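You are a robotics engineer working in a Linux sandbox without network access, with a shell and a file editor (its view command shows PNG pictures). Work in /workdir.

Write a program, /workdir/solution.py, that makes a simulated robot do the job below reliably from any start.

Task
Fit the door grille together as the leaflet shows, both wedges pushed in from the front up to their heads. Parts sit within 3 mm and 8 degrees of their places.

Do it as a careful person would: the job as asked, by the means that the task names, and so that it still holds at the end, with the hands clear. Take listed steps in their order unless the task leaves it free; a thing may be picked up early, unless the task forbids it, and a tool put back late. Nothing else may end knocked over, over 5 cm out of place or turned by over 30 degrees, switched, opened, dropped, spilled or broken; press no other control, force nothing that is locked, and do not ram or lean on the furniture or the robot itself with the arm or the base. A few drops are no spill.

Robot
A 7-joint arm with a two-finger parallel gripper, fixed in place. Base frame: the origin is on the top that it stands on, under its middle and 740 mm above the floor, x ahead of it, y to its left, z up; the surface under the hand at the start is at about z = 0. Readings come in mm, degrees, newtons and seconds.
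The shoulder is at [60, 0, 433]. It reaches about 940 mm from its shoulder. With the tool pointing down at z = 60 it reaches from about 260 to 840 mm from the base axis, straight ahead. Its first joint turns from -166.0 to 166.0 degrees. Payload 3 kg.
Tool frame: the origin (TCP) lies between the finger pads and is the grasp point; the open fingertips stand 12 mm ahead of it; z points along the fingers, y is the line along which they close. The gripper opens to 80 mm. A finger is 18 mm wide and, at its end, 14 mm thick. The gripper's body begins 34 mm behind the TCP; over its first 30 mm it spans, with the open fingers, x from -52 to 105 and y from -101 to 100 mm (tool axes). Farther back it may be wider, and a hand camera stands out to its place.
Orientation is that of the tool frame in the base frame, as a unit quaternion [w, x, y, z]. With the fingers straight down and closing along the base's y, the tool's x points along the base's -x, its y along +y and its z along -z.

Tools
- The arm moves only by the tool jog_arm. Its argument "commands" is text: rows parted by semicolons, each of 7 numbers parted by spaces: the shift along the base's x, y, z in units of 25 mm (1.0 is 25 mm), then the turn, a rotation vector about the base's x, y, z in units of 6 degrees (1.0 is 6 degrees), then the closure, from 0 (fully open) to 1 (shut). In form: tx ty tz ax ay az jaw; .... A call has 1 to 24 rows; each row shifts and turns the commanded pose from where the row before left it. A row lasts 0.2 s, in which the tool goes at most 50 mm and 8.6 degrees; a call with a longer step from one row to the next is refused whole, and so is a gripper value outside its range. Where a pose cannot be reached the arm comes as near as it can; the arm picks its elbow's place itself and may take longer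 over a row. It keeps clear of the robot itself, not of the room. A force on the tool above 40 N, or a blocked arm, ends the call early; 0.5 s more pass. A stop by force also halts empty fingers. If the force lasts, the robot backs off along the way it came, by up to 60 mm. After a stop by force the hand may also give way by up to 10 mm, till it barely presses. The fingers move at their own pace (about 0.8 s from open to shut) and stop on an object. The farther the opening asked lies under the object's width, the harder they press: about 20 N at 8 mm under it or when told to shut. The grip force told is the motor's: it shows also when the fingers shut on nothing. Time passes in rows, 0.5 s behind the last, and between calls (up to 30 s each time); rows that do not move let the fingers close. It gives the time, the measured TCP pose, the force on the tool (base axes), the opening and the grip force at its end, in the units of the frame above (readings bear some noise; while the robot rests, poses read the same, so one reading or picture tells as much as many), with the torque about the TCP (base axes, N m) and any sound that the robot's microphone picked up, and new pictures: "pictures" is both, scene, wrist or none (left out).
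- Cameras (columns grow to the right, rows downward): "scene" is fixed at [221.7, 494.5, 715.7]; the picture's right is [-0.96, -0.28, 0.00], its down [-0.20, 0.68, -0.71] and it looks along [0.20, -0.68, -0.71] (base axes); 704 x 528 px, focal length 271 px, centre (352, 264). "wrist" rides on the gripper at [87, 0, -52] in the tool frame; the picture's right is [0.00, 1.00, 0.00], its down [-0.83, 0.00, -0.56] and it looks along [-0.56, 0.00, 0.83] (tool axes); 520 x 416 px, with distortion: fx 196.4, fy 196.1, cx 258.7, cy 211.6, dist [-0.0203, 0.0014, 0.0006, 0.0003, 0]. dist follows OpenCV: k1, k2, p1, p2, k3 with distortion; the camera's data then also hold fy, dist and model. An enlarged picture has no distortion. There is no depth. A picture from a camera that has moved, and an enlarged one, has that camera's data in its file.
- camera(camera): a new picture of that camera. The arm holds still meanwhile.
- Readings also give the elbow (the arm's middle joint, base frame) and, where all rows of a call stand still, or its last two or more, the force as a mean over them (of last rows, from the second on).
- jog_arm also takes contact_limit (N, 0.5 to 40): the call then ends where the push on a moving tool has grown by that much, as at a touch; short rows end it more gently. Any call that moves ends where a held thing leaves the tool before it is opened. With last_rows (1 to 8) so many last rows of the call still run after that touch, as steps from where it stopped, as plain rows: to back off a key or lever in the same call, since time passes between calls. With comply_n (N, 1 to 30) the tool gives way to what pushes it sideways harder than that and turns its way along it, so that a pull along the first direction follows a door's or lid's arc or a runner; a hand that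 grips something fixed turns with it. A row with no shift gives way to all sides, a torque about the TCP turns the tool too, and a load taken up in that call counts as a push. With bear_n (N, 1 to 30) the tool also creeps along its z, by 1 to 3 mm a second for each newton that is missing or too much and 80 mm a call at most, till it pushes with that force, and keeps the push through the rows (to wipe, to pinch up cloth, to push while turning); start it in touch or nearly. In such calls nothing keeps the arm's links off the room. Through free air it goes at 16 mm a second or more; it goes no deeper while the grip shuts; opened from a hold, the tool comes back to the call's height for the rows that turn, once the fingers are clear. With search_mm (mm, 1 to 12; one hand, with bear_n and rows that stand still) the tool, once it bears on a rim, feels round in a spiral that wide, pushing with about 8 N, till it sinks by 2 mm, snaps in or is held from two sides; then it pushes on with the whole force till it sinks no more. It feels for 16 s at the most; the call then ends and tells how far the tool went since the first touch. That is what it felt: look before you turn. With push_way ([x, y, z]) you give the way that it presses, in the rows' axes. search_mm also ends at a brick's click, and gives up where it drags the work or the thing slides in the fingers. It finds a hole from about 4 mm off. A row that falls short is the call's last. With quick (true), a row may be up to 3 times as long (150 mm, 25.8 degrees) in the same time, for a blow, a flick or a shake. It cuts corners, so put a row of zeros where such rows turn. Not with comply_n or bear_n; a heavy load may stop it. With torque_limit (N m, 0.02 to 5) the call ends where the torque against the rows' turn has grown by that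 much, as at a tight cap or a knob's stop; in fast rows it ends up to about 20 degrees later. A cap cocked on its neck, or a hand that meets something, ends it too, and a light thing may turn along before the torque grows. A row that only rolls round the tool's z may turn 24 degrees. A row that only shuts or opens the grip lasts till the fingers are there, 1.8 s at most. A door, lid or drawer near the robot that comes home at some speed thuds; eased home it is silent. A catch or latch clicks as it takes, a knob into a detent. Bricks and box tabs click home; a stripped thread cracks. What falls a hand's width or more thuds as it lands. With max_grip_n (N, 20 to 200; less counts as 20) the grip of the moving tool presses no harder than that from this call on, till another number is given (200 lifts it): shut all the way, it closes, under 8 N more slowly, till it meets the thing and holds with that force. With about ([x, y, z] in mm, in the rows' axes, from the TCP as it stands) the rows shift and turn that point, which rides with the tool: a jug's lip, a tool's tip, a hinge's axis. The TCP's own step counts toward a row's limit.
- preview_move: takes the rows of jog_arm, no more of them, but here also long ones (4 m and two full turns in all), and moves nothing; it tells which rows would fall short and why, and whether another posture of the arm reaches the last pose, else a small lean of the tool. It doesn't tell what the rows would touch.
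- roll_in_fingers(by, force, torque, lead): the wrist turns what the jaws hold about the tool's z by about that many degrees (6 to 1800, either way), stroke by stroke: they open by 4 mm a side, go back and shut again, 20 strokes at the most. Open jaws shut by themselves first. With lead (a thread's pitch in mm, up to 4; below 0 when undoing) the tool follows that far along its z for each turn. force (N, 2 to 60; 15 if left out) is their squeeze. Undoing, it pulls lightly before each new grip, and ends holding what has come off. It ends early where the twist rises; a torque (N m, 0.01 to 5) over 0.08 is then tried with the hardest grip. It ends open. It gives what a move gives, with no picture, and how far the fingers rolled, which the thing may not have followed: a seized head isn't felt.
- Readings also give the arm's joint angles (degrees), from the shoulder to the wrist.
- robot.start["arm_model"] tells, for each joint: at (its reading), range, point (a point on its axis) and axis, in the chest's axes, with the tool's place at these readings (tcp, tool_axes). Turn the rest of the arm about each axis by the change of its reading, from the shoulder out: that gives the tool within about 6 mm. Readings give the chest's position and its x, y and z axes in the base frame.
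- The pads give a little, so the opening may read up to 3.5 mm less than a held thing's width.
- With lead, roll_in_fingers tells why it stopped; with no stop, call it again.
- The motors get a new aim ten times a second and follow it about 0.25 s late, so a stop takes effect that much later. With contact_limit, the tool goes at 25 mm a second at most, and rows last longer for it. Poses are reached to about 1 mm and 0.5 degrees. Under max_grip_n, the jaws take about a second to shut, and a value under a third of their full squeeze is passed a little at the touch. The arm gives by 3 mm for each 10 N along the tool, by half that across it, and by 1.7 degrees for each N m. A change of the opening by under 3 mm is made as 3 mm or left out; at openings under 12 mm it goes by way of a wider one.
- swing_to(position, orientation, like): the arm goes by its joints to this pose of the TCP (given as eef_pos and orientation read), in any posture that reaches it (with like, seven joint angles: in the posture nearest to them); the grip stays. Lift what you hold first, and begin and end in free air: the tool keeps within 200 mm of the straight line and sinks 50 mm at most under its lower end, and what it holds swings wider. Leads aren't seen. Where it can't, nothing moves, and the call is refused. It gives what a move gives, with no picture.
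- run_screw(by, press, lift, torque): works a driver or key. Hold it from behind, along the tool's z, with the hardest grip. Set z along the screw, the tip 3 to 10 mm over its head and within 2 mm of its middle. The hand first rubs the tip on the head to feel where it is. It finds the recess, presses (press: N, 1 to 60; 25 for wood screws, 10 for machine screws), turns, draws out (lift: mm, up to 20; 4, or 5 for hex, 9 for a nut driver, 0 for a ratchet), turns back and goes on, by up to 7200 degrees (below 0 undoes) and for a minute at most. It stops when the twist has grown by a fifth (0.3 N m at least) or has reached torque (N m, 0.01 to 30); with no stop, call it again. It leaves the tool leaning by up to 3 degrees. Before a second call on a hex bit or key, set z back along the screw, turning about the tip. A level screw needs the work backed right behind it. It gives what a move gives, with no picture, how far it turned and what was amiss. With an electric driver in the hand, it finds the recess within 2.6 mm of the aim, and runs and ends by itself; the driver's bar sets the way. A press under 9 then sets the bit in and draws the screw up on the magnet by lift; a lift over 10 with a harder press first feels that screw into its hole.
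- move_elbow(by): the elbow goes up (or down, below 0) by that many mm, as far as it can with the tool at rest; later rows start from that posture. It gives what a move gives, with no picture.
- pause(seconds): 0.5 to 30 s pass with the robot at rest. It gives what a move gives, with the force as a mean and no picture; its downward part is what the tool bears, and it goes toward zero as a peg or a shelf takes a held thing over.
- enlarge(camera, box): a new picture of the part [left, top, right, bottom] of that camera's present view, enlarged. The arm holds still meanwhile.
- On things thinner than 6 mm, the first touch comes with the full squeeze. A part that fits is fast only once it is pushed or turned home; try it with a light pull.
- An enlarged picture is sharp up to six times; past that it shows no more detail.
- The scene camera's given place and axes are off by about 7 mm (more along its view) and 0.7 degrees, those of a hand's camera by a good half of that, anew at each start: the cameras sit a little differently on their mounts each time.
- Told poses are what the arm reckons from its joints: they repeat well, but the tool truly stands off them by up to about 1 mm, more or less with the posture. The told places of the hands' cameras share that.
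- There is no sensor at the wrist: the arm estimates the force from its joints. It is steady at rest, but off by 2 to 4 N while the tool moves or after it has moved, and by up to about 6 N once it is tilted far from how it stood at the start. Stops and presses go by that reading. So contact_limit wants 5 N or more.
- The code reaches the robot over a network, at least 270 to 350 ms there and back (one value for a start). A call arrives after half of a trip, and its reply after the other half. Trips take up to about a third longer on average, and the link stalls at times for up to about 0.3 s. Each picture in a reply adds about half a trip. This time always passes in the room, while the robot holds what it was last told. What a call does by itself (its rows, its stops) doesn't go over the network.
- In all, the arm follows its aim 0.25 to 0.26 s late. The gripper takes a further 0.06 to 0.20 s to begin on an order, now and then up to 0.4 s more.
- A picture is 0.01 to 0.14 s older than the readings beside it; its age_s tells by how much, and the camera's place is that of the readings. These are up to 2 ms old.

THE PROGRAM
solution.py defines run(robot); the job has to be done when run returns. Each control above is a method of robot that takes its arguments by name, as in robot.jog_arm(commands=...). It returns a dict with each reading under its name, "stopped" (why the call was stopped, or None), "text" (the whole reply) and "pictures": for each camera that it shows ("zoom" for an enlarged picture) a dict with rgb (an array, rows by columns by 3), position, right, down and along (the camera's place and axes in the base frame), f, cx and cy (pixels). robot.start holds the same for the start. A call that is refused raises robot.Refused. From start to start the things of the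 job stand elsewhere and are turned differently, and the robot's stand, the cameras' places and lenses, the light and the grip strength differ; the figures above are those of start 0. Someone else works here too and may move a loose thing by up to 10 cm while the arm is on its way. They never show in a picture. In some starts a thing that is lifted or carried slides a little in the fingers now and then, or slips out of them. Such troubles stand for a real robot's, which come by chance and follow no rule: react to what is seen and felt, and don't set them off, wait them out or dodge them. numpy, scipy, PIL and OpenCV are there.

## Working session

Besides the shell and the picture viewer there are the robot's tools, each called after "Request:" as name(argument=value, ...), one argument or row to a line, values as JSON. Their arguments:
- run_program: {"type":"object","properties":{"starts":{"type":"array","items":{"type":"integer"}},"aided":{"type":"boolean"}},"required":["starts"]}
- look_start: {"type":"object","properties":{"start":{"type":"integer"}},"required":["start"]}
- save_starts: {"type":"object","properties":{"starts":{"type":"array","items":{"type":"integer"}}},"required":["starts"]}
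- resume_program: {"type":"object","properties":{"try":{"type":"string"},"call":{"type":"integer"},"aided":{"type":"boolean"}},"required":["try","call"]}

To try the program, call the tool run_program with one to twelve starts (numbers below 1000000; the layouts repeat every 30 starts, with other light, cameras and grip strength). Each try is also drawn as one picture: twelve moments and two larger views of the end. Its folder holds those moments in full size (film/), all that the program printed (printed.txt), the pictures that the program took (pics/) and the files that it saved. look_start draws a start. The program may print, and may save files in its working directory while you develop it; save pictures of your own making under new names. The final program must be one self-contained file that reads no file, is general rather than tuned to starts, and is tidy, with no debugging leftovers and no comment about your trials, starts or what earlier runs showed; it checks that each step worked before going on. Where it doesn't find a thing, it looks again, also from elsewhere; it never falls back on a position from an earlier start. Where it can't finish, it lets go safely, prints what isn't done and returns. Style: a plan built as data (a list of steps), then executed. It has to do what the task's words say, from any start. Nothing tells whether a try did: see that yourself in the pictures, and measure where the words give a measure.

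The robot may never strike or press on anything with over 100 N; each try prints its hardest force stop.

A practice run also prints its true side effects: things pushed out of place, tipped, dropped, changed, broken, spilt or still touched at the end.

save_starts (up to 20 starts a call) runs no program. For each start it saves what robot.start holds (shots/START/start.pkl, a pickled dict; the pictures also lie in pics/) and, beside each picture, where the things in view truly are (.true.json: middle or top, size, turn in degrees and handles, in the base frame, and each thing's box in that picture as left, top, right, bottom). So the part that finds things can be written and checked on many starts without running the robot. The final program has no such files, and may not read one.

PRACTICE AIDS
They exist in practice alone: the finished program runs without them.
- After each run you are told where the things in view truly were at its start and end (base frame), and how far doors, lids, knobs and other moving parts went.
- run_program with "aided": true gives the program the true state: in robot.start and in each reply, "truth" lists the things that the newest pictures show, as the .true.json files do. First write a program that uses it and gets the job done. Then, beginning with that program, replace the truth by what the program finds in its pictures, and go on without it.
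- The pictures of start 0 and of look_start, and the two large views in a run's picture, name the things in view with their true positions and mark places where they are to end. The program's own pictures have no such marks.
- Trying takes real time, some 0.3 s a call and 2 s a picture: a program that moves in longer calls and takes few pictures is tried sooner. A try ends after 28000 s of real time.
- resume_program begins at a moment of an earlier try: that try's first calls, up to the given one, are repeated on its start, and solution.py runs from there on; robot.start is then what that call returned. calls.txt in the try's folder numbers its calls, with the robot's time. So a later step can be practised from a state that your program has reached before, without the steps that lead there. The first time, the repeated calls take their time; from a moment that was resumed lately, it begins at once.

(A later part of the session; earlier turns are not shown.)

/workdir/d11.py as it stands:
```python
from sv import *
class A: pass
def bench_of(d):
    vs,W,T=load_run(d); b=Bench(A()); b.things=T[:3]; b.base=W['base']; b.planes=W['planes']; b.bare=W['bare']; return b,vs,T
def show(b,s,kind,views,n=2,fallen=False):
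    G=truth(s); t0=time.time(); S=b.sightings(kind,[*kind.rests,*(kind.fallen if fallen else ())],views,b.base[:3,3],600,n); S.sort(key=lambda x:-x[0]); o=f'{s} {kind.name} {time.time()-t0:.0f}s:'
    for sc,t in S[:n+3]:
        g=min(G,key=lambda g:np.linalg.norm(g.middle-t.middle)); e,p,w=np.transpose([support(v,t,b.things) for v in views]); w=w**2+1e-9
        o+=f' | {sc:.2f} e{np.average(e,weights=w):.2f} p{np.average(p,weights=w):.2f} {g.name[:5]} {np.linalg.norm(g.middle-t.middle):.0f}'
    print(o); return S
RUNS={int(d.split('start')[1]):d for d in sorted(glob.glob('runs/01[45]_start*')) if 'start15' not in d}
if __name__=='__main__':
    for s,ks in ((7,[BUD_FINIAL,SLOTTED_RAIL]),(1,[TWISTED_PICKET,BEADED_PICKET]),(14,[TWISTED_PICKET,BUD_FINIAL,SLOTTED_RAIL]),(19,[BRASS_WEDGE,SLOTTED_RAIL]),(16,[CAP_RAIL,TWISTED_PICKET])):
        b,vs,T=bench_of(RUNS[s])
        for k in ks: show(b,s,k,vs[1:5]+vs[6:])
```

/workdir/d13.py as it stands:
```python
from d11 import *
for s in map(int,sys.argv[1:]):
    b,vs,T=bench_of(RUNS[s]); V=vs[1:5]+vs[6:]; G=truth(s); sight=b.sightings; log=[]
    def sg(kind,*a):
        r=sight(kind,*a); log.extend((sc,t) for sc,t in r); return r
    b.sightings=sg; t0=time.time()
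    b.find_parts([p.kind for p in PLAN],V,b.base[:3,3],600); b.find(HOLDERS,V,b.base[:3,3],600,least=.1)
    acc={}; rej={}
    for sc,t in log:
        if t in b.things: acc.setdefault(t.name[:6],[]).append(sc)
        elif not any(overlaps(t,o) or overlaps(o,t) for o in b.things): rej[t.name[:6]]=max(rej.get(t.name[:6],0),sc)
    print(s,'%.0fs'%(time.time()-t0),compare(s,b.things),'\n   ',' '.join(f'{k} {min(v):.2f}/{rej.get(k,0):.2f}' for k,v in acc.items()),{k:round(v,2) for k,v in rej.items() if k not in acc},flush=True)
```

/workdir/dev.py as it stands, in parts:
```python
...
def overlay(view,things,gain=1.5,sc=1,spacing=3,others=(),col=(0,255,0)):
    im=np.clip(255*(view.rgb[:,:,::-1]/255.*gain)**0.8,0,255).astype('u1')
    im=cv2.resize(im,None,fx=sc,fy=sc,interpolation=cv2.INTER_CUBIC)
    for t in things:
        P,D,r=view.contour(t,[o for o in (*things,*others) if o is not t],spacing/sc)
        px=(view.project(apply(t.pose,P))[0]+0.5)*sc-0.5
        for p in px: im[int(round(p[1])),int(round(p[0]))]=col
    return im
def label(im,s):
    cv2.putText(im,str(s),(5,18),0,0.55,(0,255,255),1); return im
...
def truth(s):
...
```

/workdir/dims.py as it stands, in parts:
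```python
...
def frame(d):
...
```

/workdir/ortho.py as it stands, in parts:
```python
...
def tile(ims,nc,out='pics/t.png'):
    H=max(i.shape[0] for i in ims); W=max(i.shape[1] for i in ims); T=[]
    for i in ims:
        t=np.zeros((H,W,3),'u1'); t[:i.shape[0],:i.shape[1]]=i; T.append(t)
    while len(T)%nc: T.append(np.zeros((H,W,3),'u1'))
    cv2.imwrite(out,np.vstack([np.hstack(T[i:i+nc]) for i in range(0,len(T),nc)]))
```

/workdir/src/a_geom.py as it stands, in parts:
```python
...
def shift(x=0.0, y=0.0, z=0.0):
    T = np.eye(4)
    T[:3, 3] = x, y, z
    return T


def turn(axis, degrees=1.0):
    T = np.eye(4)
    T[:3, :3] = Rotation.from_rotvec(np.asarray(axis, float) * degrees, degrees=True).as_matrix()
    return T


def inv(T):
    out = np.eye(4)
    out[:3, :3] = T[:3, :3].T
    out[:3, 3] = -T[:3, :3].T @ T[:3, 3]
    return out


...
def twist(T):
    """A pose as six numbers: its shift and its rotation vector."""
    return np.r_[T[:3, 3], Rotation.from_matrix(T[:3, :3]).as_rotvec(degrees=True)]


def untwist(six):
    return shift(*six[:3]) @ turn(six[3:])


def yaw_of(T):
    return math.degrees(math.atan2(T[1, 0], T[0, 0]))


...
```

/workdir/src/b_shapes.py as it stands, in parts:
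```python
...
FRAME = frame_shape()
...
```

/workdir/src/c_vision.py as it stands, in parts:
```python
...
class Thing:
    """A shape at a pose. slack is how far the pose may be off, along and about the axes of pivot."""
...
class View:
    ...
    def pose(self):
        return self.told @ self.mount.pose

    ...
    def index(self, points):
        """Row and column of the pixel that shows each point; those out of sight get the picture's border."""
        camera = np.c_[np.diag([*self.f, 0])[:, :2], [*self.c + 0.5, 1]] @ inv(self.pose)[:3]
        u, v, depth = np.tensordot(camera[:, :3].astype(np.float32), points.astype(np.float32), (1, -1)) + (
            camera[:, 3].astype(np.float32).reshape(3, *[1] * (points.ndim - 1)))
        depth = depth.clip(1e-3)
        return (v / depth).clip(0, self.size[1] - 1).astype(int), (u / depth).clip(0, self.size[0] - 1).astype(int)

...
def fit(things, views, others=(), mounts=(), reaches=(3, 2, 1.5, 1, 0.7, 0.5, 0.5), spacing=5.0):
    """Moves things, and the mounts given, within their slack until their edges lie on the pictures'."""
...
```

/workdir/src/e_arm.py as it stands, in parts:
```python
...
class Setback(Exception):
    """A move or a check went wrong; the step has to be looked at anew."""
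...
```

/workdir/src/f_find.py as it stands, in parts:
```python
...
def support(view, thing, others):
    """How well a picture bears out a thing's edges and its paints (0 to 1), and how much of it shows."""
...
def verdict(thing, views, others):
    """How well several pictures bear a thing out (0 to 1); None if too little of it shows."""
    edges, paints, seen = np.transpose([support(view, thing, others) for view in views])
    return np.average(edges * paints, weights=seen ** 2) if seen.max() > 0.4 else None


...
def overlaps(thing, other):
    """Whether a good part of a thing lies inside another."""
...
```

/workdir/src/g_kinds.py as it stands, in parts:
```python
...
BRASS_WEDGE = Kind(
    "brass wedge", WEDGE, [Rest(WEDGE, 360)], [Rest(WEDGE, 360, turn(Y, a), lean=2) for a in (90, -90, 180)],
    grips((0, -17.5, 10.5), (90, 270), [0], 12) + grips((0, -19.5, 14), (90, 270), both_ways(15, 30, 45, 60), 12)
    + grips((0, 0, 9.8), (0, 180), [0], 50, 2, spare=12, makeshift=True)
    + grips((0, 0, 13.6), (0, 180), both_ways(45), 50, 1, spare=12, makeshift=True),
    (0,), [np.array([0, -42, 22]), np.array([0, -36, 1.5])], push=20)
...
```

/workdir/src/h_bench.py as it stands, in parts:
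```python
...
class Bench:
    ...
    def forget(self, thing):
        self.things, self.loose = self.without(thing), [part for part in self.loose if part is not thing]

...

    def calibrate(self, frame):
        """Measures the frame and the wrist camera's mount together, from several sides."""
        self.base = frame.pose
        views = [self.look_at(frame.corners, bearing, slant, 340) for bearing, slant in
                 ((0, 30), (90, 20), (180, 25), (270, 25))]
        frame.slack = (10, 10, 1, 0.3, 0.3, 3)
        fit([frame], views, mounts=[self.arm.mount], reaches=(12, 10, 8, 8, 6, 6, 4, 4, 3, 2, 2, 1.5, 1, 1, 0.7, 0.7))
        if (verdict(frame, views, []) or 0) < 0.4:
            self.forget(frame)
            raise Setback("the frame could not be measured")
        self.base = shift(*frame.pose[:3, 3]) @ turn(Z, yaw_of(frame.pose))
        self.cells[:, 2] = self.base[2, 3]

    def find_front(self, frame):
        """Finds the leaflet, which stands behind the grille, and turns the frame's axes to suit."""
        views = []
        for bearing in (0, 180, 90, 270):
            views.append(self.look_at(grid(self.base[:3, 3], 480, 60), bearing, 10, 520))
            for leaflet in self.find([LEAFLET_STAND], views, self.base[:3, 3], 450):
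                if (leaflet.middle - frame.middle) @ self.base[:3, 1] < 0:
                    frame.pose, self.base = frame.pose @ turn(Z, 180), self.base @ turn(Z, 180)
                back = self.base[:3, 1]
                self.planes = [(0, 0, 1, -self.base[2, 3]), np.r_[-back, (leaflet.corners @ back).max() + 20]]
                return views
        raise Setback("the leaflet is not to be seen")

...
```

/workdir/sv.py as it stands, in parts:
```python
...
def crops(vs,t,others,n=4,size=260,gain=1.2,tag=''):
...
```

View /workdir/pics/t.png

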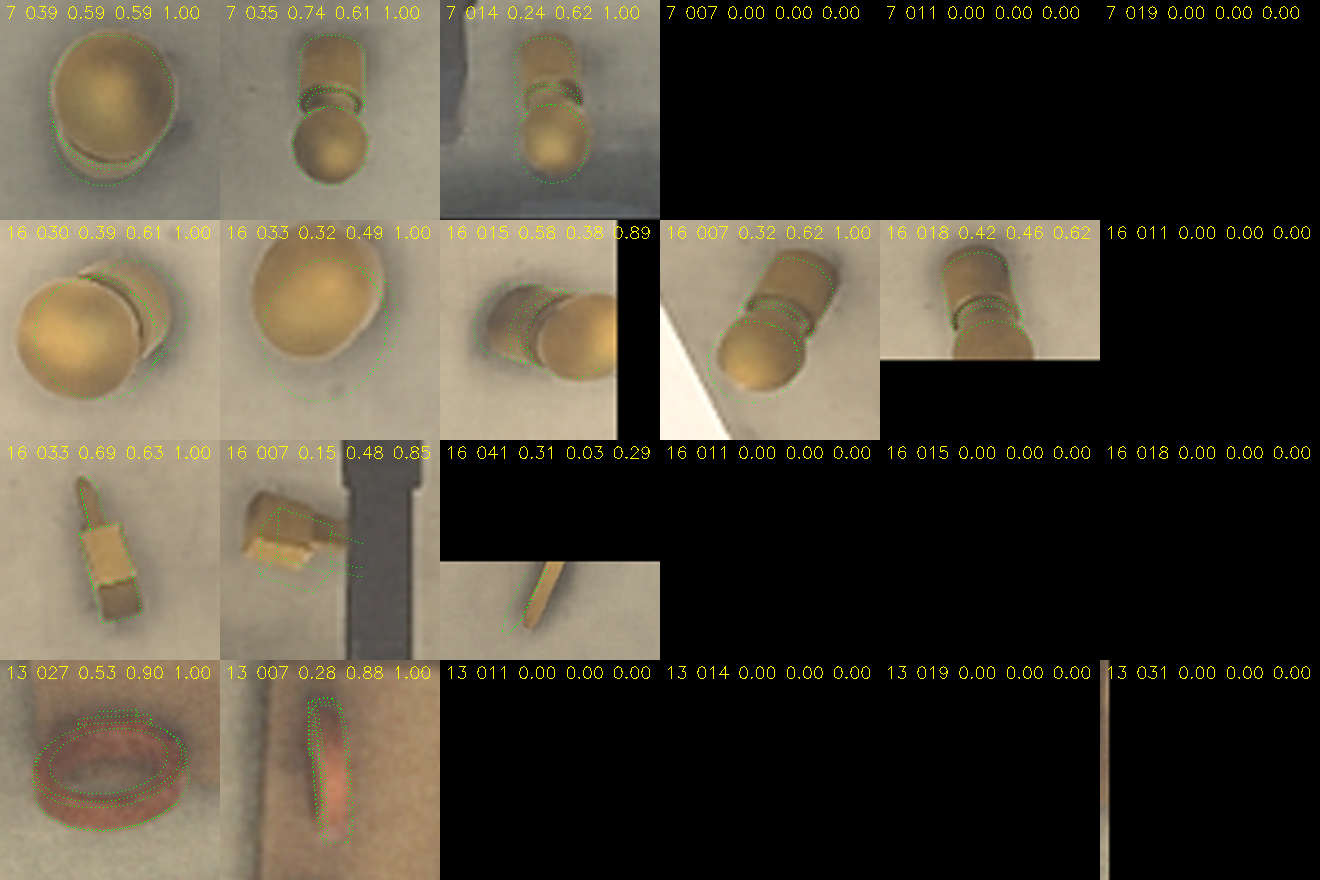

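```bash
cd /workdir && export OMP_NUM_THREADS=1 OPENBLAS_NUM_THREADS=1; cat > d17.py <<'EOF'
from d11 import *
for s in RUNS:
    b,vs,T=bench_of(RUNS[s]); print(s,twist(vs[0].mount.pose),twist(T[1].pose),'%.2f'%verdict(T[1],vs[1:5],[]),np.array([support(v,T[1],[])[0] for v in vs[1:5]]), twist(inv(truth(s)[0].pose)@T[1].pose))
b,vs,T=bench_of(RUNS[16])
tile([label(overlay(v,T[1:2],gain=1.2,sc=1),v.name) for v in vs[1:5]],2)
EOF
python d17.py
```

```text
7 [-2.64  1.81  2.63  0.25 -0.07 -0.02] [ 470.9    45.51   -0.01    0.18    0.04 -179.8 ] 0.48 [0.64 0.55 0.61 0.73] [-0.9  -0.51 -0.01 -0.03  0.11  0.2 ]
1 [ 0.57  0.21 -0.7   0.44 -0.09  0.03] [470.88  44.45  -0.15  -0.18  -0.01 179.88] 0.47 [0.7  0.58 0.67 0.66] [-0.88  0.55 -0.15 -0.01  0.12 -0.12]
10 [-1.5   1.14  1.52  0.12 -0.19 -0.07] [ 469.24   46.15    0.03   -0.11   -0.07 -179.9 ] 0.45 [0.62 0.55 0.61 0.59] [ 0.76 -1.15  0.03  0.04 -0.07  0.1 ]
13 [ 1.73  1.15 -2.37  0.06  0.15  0.07] [469.28  45.24  -0.15   0.05   0.02 179.99] 0.39 [0.55 0.47 0.55 0.52] [ 0.72 -0.24 -0.15  0.01 -0.03 -0.01]
14 [-2.27  3.6  -1.69  0.32 -0.07  0.01] [ 373.08  292.46   -0.23   -0.05   -0.1  -134.59] 0.46 [0.6  0.61 0.61 0.62] [-0.62  2.21 -0.23  0.06 -0.07  0.41]
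16 [1.09 4.41 0.67 0.87 0.32 1.38] [ 223.29 -441.83   -0.98   -1.14   -0.71  133.9 ] 0.38 [0.42 0.65 0.5  0.39] [-0.33 -0.68 -0.98 -0.86  0.62 -1.09]
19 [-2.05 -0.69  2.15  0.27 -0.09 -0.24] [ 222.38 -442.51   -0.58   -0.05    0.02  134.77] 0.42 [0.5  0.57 0.57 0.56] [-0.16  0.44 -0.58  0.    0.05 -0.23]
6 [-0.27 -1.32 -2.53 -0.07 -0.02 -0.1 ] [469.94  45.02  -0.11   0.07   0.01 179.87] 0.50 [0.63 0.65 0.66 0.69] [ 0.06 -0.02 -0.11  0.01 -0.05 -0.13]
```

View /workdir/pics/t.png

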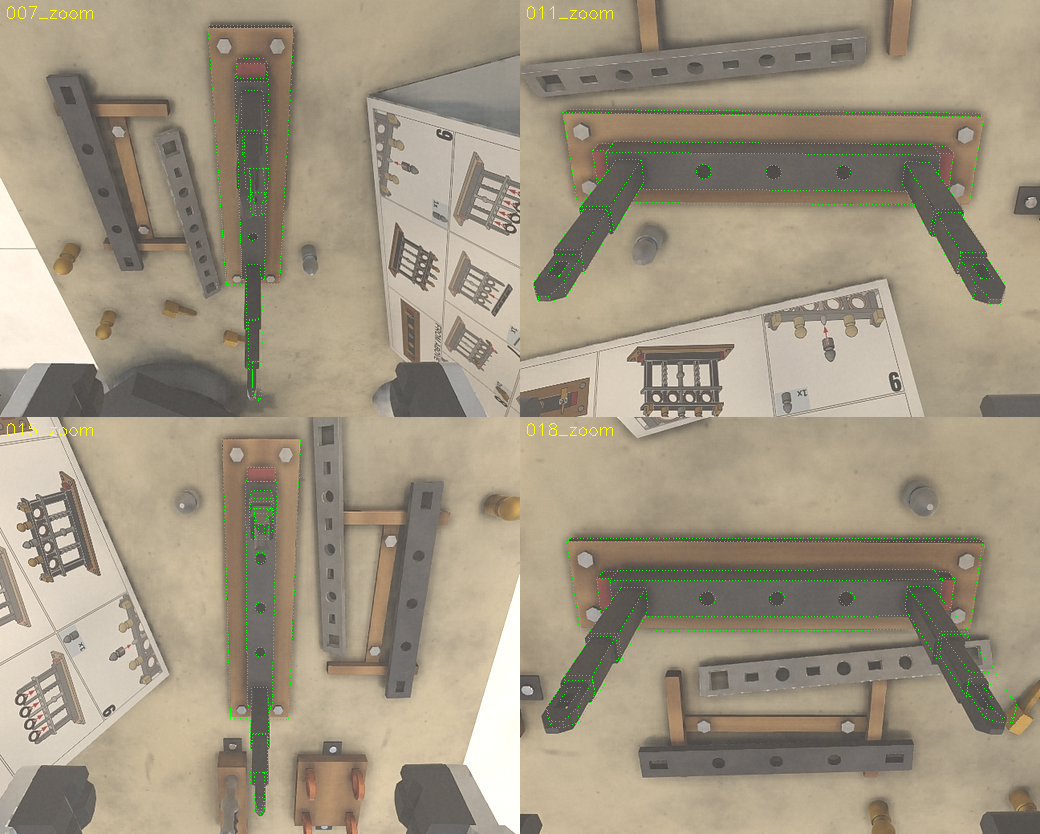

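```bash
cd /workdir && export OMP_NUM_THREADS=1 OPENBLAS_NUM_THREADS=1; cat > d18.py <<'EOF'
from d11 import *
rng=np.random.default_rng(0)
def cal(vs,pose,mode):
    M=vs[0].mount; M.pose=np.eye(4); f=Thing('frame',FRAME,pose.copy())
    if mode==0:
        f.slack=(10,10,1,.3,.3,3); M.slack=(4,4,4,.5,.5,.5)
        fit([f],vs,mounts=[M],reaches=(12,10,8,8,6,6,4,4,3,2,2,1.5,1,1,.7,.7))
    elif mode==1:
        f.slack=(10,10,.1,.01,.01,3); M.slack=(.5,.5,.5,.05,.05,.05)
        fit([f],vs,mounts=[M],reaches=(14,14,12,12,10,10,8,8,6,6,4,4),spacing=8)
        f.slack=(10,10,1,.1,.1,3); M.slack=(4,4,4,.5,.5,.5)
        fit([f],vs,mounts=[M],reaches=(4,3,2,2,1.5,1,1,.7,.7))
    elif mode==2:
        f.slack=(10,10,.1,.01,.01,3); M.slack=(.2,.2,.2,.02,.02,.02)
        fit([f],vs,mounts=[M],reaches=(14,14,12,12,10,10),spacing=8)
        fit([f],vs,mounts=[M],reaches=(8,8,6,6,4,4),spacing=8)
        f.slack=(10,10,1,.1,.1,3); M.slack=(4,4,4,.5,.5,.5)
        fit([f],vs,mounts=[M],reaches=(4,3,2,2,1.5,1,1,.7,.7))
    return f
for s in map(int,sys.argv[1:]):
    b,vs,T=bench_of(RUNS[s]); g=truth(s)[0].pose; V=vs[1:5]
    P=[g@untwist(rng.normal(size=6)*(5,5,0,0,0,1.2)) for _ in range(8)]
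    for mode in (0,1,2):
        t0=time.time(); print(s,mode,np.array([min(support(v,f,[])[0] for v in V) for f in (cal(V,p,mode) for p in P)]),twist(V[0].mount.pose),'%.1fs'%((time.time()-t0)/8),flush=True)
EOF
(python d18.py 16 13 7 1 > a.txt &  python d18.py 19 14 10 6 > b.txt; wait); cat a.txt b.txt
```

```text
16 0 [0.55 0.21 0.22 0.26 0.39 0.55 0.55 0.22] [-2.31  3.22  3.03  0.72  0.69  0.54] 0.3s
16 1 [0.54 0.54 0.33 0.55 0.55 0.55 0.55 0.55] [ 3.55 -2.17 -0.67 -0.08  0.12  0.12] 0.2s
16 2 [0.55 0.55 0.4  0.55 0.55 0.55 0.56 0.55] [ 3.53 -2.17 -0.67 -0.08  0.12  0.12] 0.3s
13 0 [0.25 0.32 0.39 0.26 0.46 0.17 0.27 0.27] [-4.48 -5.83  0.99 -0.91  0.78  0.6 ] 0.3s
13 1 [0.24 0.47 0.47 0.47 0.46 0.47 0.47 0.46] [ 1.86  1.15 -2.44  0.05  0.13  0.08] 0.3s
13 2 [0.24 0.46 0.47 0.47 0.46 0.47 0.46 0.47] [ 1.85  0.95 -2.06  0.05  0.13  0.09] 0.3s
7 0 [0.55 0.55 0.21 0.55 0.54 0.2  0.52 0.16] [ 6.29  2.51 -2.57 -0.06 -0.88 -0.69] 0.3s
7 1 [0.55 0.55 0.24 0.55 0.55 0.55 0.55 0.31] [ 0.76  2.74  3.09  0.16 -0.25 -0.16] 0.3s
7 2 [0.55 0.55 0.2  0.55 0.55 0.55 0.55 0.29] [ 2.1   3.12  2.78  0.22 -0.39 -0.28] 0.3s
1 0 [0.58 0.58 0.58 0.58 0.24 0.58 0.58 0.36] [ 2.15  5.29  0.31  1.05 -0.23 -0.2 ] 0.3s
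1 1 [0.58 0.58 0.58 0.58 0.58 0.58 0.58 0.58] [ 0.54  0.2  -0.73  0.44 -0.08  0.03] 0.3s
1 2 [0.58 0.58 0.58 0.58 0.58 0.58 0.58 0.58] [ 0.53  0.17 -0.67  0.44 -0.08  0.03] 0.3s
19 0 [0.5  0.5  0.18 0.5  0.5  0.5  0.5  0.3 ] [-3.32  3.51  2.13  0.63  0.1  -0.04] 0.3s
19 1 [0.5  0.5  0.22 0.5  0.5  0.5  0.5  0.5 ] [-2.09 -0.7   2.17  0.27 -0.09 -0.26] 0.3s
19 2 [0.5  0.5  0.22 0.5  0.5  0.5  0.5  0.5 ] [-2.08 -0.67  2.11  0.27 -0.09 -0.25] 0.3s
14 0 [0.26 0.22 0.32 0.24 0.36 0.3  0.6  0.6 ] [-2.31  3.62 -1.7   0.32 -0.06 -0.01] 0.3s
14 1 [0.6 0.6 0.6 0.6 0.6 0.6 0.6 0.6] [-2.32  3.66 -1.75  0.32 -0.06 -0.01] 0.3s
14 2 [0.6 0.6 0.6 0.6 0.6 0.6 0.6 0.6] [-2.32  3.46 -1.34  0.32 -0.06 -0.01] 0.3s
10 0 [0.55 0.55 0.17 0.55 0.55 0.26 0.55 0.16] [ 2.62 -5.34 -0.87 -1.01 -0.37 -0.24] 0.3s
10 1 [0.55 0.55 0.24 0.55 0.55 0.55 0.55 0.22] [ 3.32  2.69  2.16  0.17 -0.48 -0.26] 0.3s
10 2 [0.55 0.55 0.23 0.55 0.55 0.55 0.55 0.21] [ 3.56  2.47  1.9   0.13 -0.51 -0.29] 0.3s
6 0 [0.64 0.64 0.64 0.63 0.36 0.64 0.64 0.35] [ 2.28  2.48 -0.4   0.32 -0.29 -0.37] 0.3s
6 1 [0.63 0.63 0.63 0.63 0.63 0.63 0.63 0.64] [-0.31 -1.38 -2.58 -0.08 -0.02 -0.13] 0.3s
6 2 [0.64 0.63 0.64 0.63 0.63 0.64 0.63 0.64] [-0.31 -1.51 -2.31 -0.08 -0.01 -0.13] 0.3s
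```

```bash
cd /workdir && export OMP_NUM_THREADS=1 OPENBLAS_NUM_THREADS=1; python - <<'EOF'
import re
p='src/h_bench.py'; s=open(p).read()
a=s.index('    def calibrate(self, frame):'); b=s.index('    def find_front')
s=s[:a]+'''    def calibrate(self, frame, views):
        """Measures the frame and the wrist camera's mount together, from pictures of several sides."""
        mount, rough, trials = self.arm.mount, frame.pose, []
        for x, y in product((0, 9, -9), repeat=2):
            frame.pose, mount.pose = rough @ shift(x, y), np.eye(4)
            frame.slack, mount.slack = (10, 10, 0.1, 0.01, 0.01, 3), (0.5, 0.5, 0.5, 0.05, 0.05, 0.05)
            fit([frame], views, mounts=[mount], reaches=np.repeat((14, 12, 10, 8, 6, 4), 2), spacing=8)
            frame.slack, mount.slack = (10, 10, 1, 0.1, 0.1, 3), (4, 4, 4, 0.5, 0.5, 0.5)
            fit([frame], views, mounts=[mount], reaches=(4, 3, 2, 2, 1.5, 1, 1, 0.7, 0.7))
            trials.append((min(support(view, frame, [])[0] for view in views), frame.pose, mount.pose))
        score, frame.pose, mount.pose = max(trials, key=lambda trial: trial[0])
        if score < 0.3:
            self.forget(frame)
            raise Setback("the frame could not be measured")
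        self.base = shift(*frame.pose[:3, 3]) @ turn(Z, yaw_of(frame.pose))
        self.cells[:, 2] = self.base[2, 3]

'''+s[b:]
open(p,'w').write(s)
p='d11.py'; s=open(p).read()
s=s.replace("b.bare=W['bare']; return b,vs,T","b.bare=W['bare']; b.arm.mount=vs[0].mount; b.calibrate(T[1],vs[1:5]); return b,vs,T")
open(p,'w').write(s)
EOF
(python d13.py 7 13 1 6 > a.txt &  python d13.py 16 19 10 14 > b.txt; wait); cat a.txt b.txt
```

```text
7 26s ['ball finial 295'] 
    twiste 0.45/0.05 beaded 0.44/0.09 slotte 0.48/0.00 cap ra 0.54/0.00 copper 0.34/0.00 brass  0.37/0.00 ball f 0.43/0.22 bud fi 0.31/0.12 picket 0.28/0.00 ring t 0.32/0.00 rail r 0.25/0.00 {}
13 27s ['ball finial 122', 'copper ring 61'] 
    twiste 0.38/0.07 beaded 0.27/0.16 slotte 0.62/0.00 cap ra 0.49/0.00 copper 0.28/0.22 brass  0.37/0.00 ball f 0.37/0.24 bud fi 0.37/0.13 picket 0.30/0.00 ring t 0.22/0.00 rail r 0.20/0.00 {}
1 28s ['tray 999', 'slotted rail 7'] 
    twiste 0.38/0.05 beaded 0.38/0.09 slotte 0.46/0.00 cap ra 0.60/0.00 copper 0.42/0.00 brass  0.42/0.00 ball f 0.53/0.00 bud fi 0.40/0.07 picket 0.27/0.00 rail r 0.18/0.00 {}
6 28s [] 
    twiste 0.46/0.00 beaded 0.46/0.12 slotte 0.41/0.00 cap ra 0.63/0.00 copper 0.41/0.00 brass  0.35/0.00 ball f 0.42/0.12 bud fi 0.50/0.16 picket 0.30/0.00 ring t 0.24/0.00 rail r 0.20/0.00 {}
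16 30s [] 
    twiste 0.45/0.00 beaded 0.36/0.00 slotte 0.65/0.00 cap ra 0.53/0.00 copper 0.29/0.00 brass  0.37/0.00 ball f 0.34/0.00 bud fi 0.44/0.14 picket 0.38/0.00 ring t 0.29/0.00 rail r 0.23/0.00 {}
19 31s ['tray 14', 'ball finial 453', 'copper ring 59', 'brass wedge 148', 'leaflet 29'] 
    twiste 0.44/0.00 beaded 0.40/0.00 slotte 0.49/0.00 cap ra 0.42/0.00 copper 0.29/0.23 brass  0.29/0.00 ball f 0.28/0.20 bud fi 0.35/0.12 picket 0.33/0.00 ring t 0.19/0.00 rail r 0.26/0.00 {}
10 27s ['copper ring 62', 'leaflet 111'] 
    twiste 0.36/0.00 beaded 0.39/0.10 slotte 0.65/0.00 cap ra 0.53/0.00 copper 0.28/0.24 brass  0.42/0.00 ball f 0.41/0.00 bud fi 0.38/0.17 picket 0.36/0.00 ring t 0.24/0.00 rail r 0.30/0.00 {}
14 28s ['tray 999', 'brass wedge 138'] 
    twiste 0.43/0.00 beaded 0.28/0.00 slotte 0.64/0.00 cap ra 0.51/0.00 copper 0.27/0.09 brass  0.35/0.00 ball f 0.33/0.00 bud fi 0.29/0.14 picket 0.28/0.00 rail r 0.16/0.00 {}
```

```bash
cd /workdir && export OMP_NUM_THREADS=1 OPENBLAS_NUM_THREADS=1; cat > d16.py <<'EOF'
from d11 import *
ims=[]
for s in (19,14):
    b,vs,T=bench_of(RUNS[s]); V=vs[1:5]+vs[6:]; G=truth(s)
    b.things+= [g for g in G if g.name in ('twisted picket','beaded picket','slotted rail','cap rail')]
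    S=show(b,s,BRASS_WEDGE,V,2)
    for sc,t in S[:3]: print(twist(t.pose), overlaps(t,S[0][1]))
    for g in G:
        if g.name=='brass wedge': ims+=crops(V,g,b.things,n=5,size=220,tag=s); print('  true',twist(g.pose))
tile(ims,5)
EOF
python d16.py
```

```text
19 brass wedge 2s: | 0.29 e0.53 p0.65 brass 2 | 0.28 e0.58 p0.64 brass 2 | 0.10 e0.27 p0.48 brass 28 | 0.08 e0.25 p0.45 brass 31
[ 219.22 -220.86   -1.04    0.02    0.    132.27] True
[ 218.89 -221.19   -1.07    0.01    0.02  132.08] True
[ 235.9  -199.07   -0.8     0.      0.01  -29.21] True
  true [ 219.  -221.     0.5    0.     0.   131. ]
  true [175.  -80.    0.5   0.    0.  112. ]
14 brass wedge 3s: | 0.35 e0.50 p0.79 brass 3 | 0.32 e0.51 p0.80 brass 4 | 0.14 e0.30 p0.56 ball  20 | 0.13 e0.30 p0.55 brass 28
[ 121.48  275.75   -0.48    0.01   -0.01 -170.86] True
[ 121.44  275.29   -0.65    0.     -0.03 -170.67] True
[209.54 118.1   -0.37   0.    -0.    20.83] False
  true [ 119.   278.     0.5   -0.    -0.  -171. ]
  true [167.  146.    0.5  -0.   -0.  -98. ]
```

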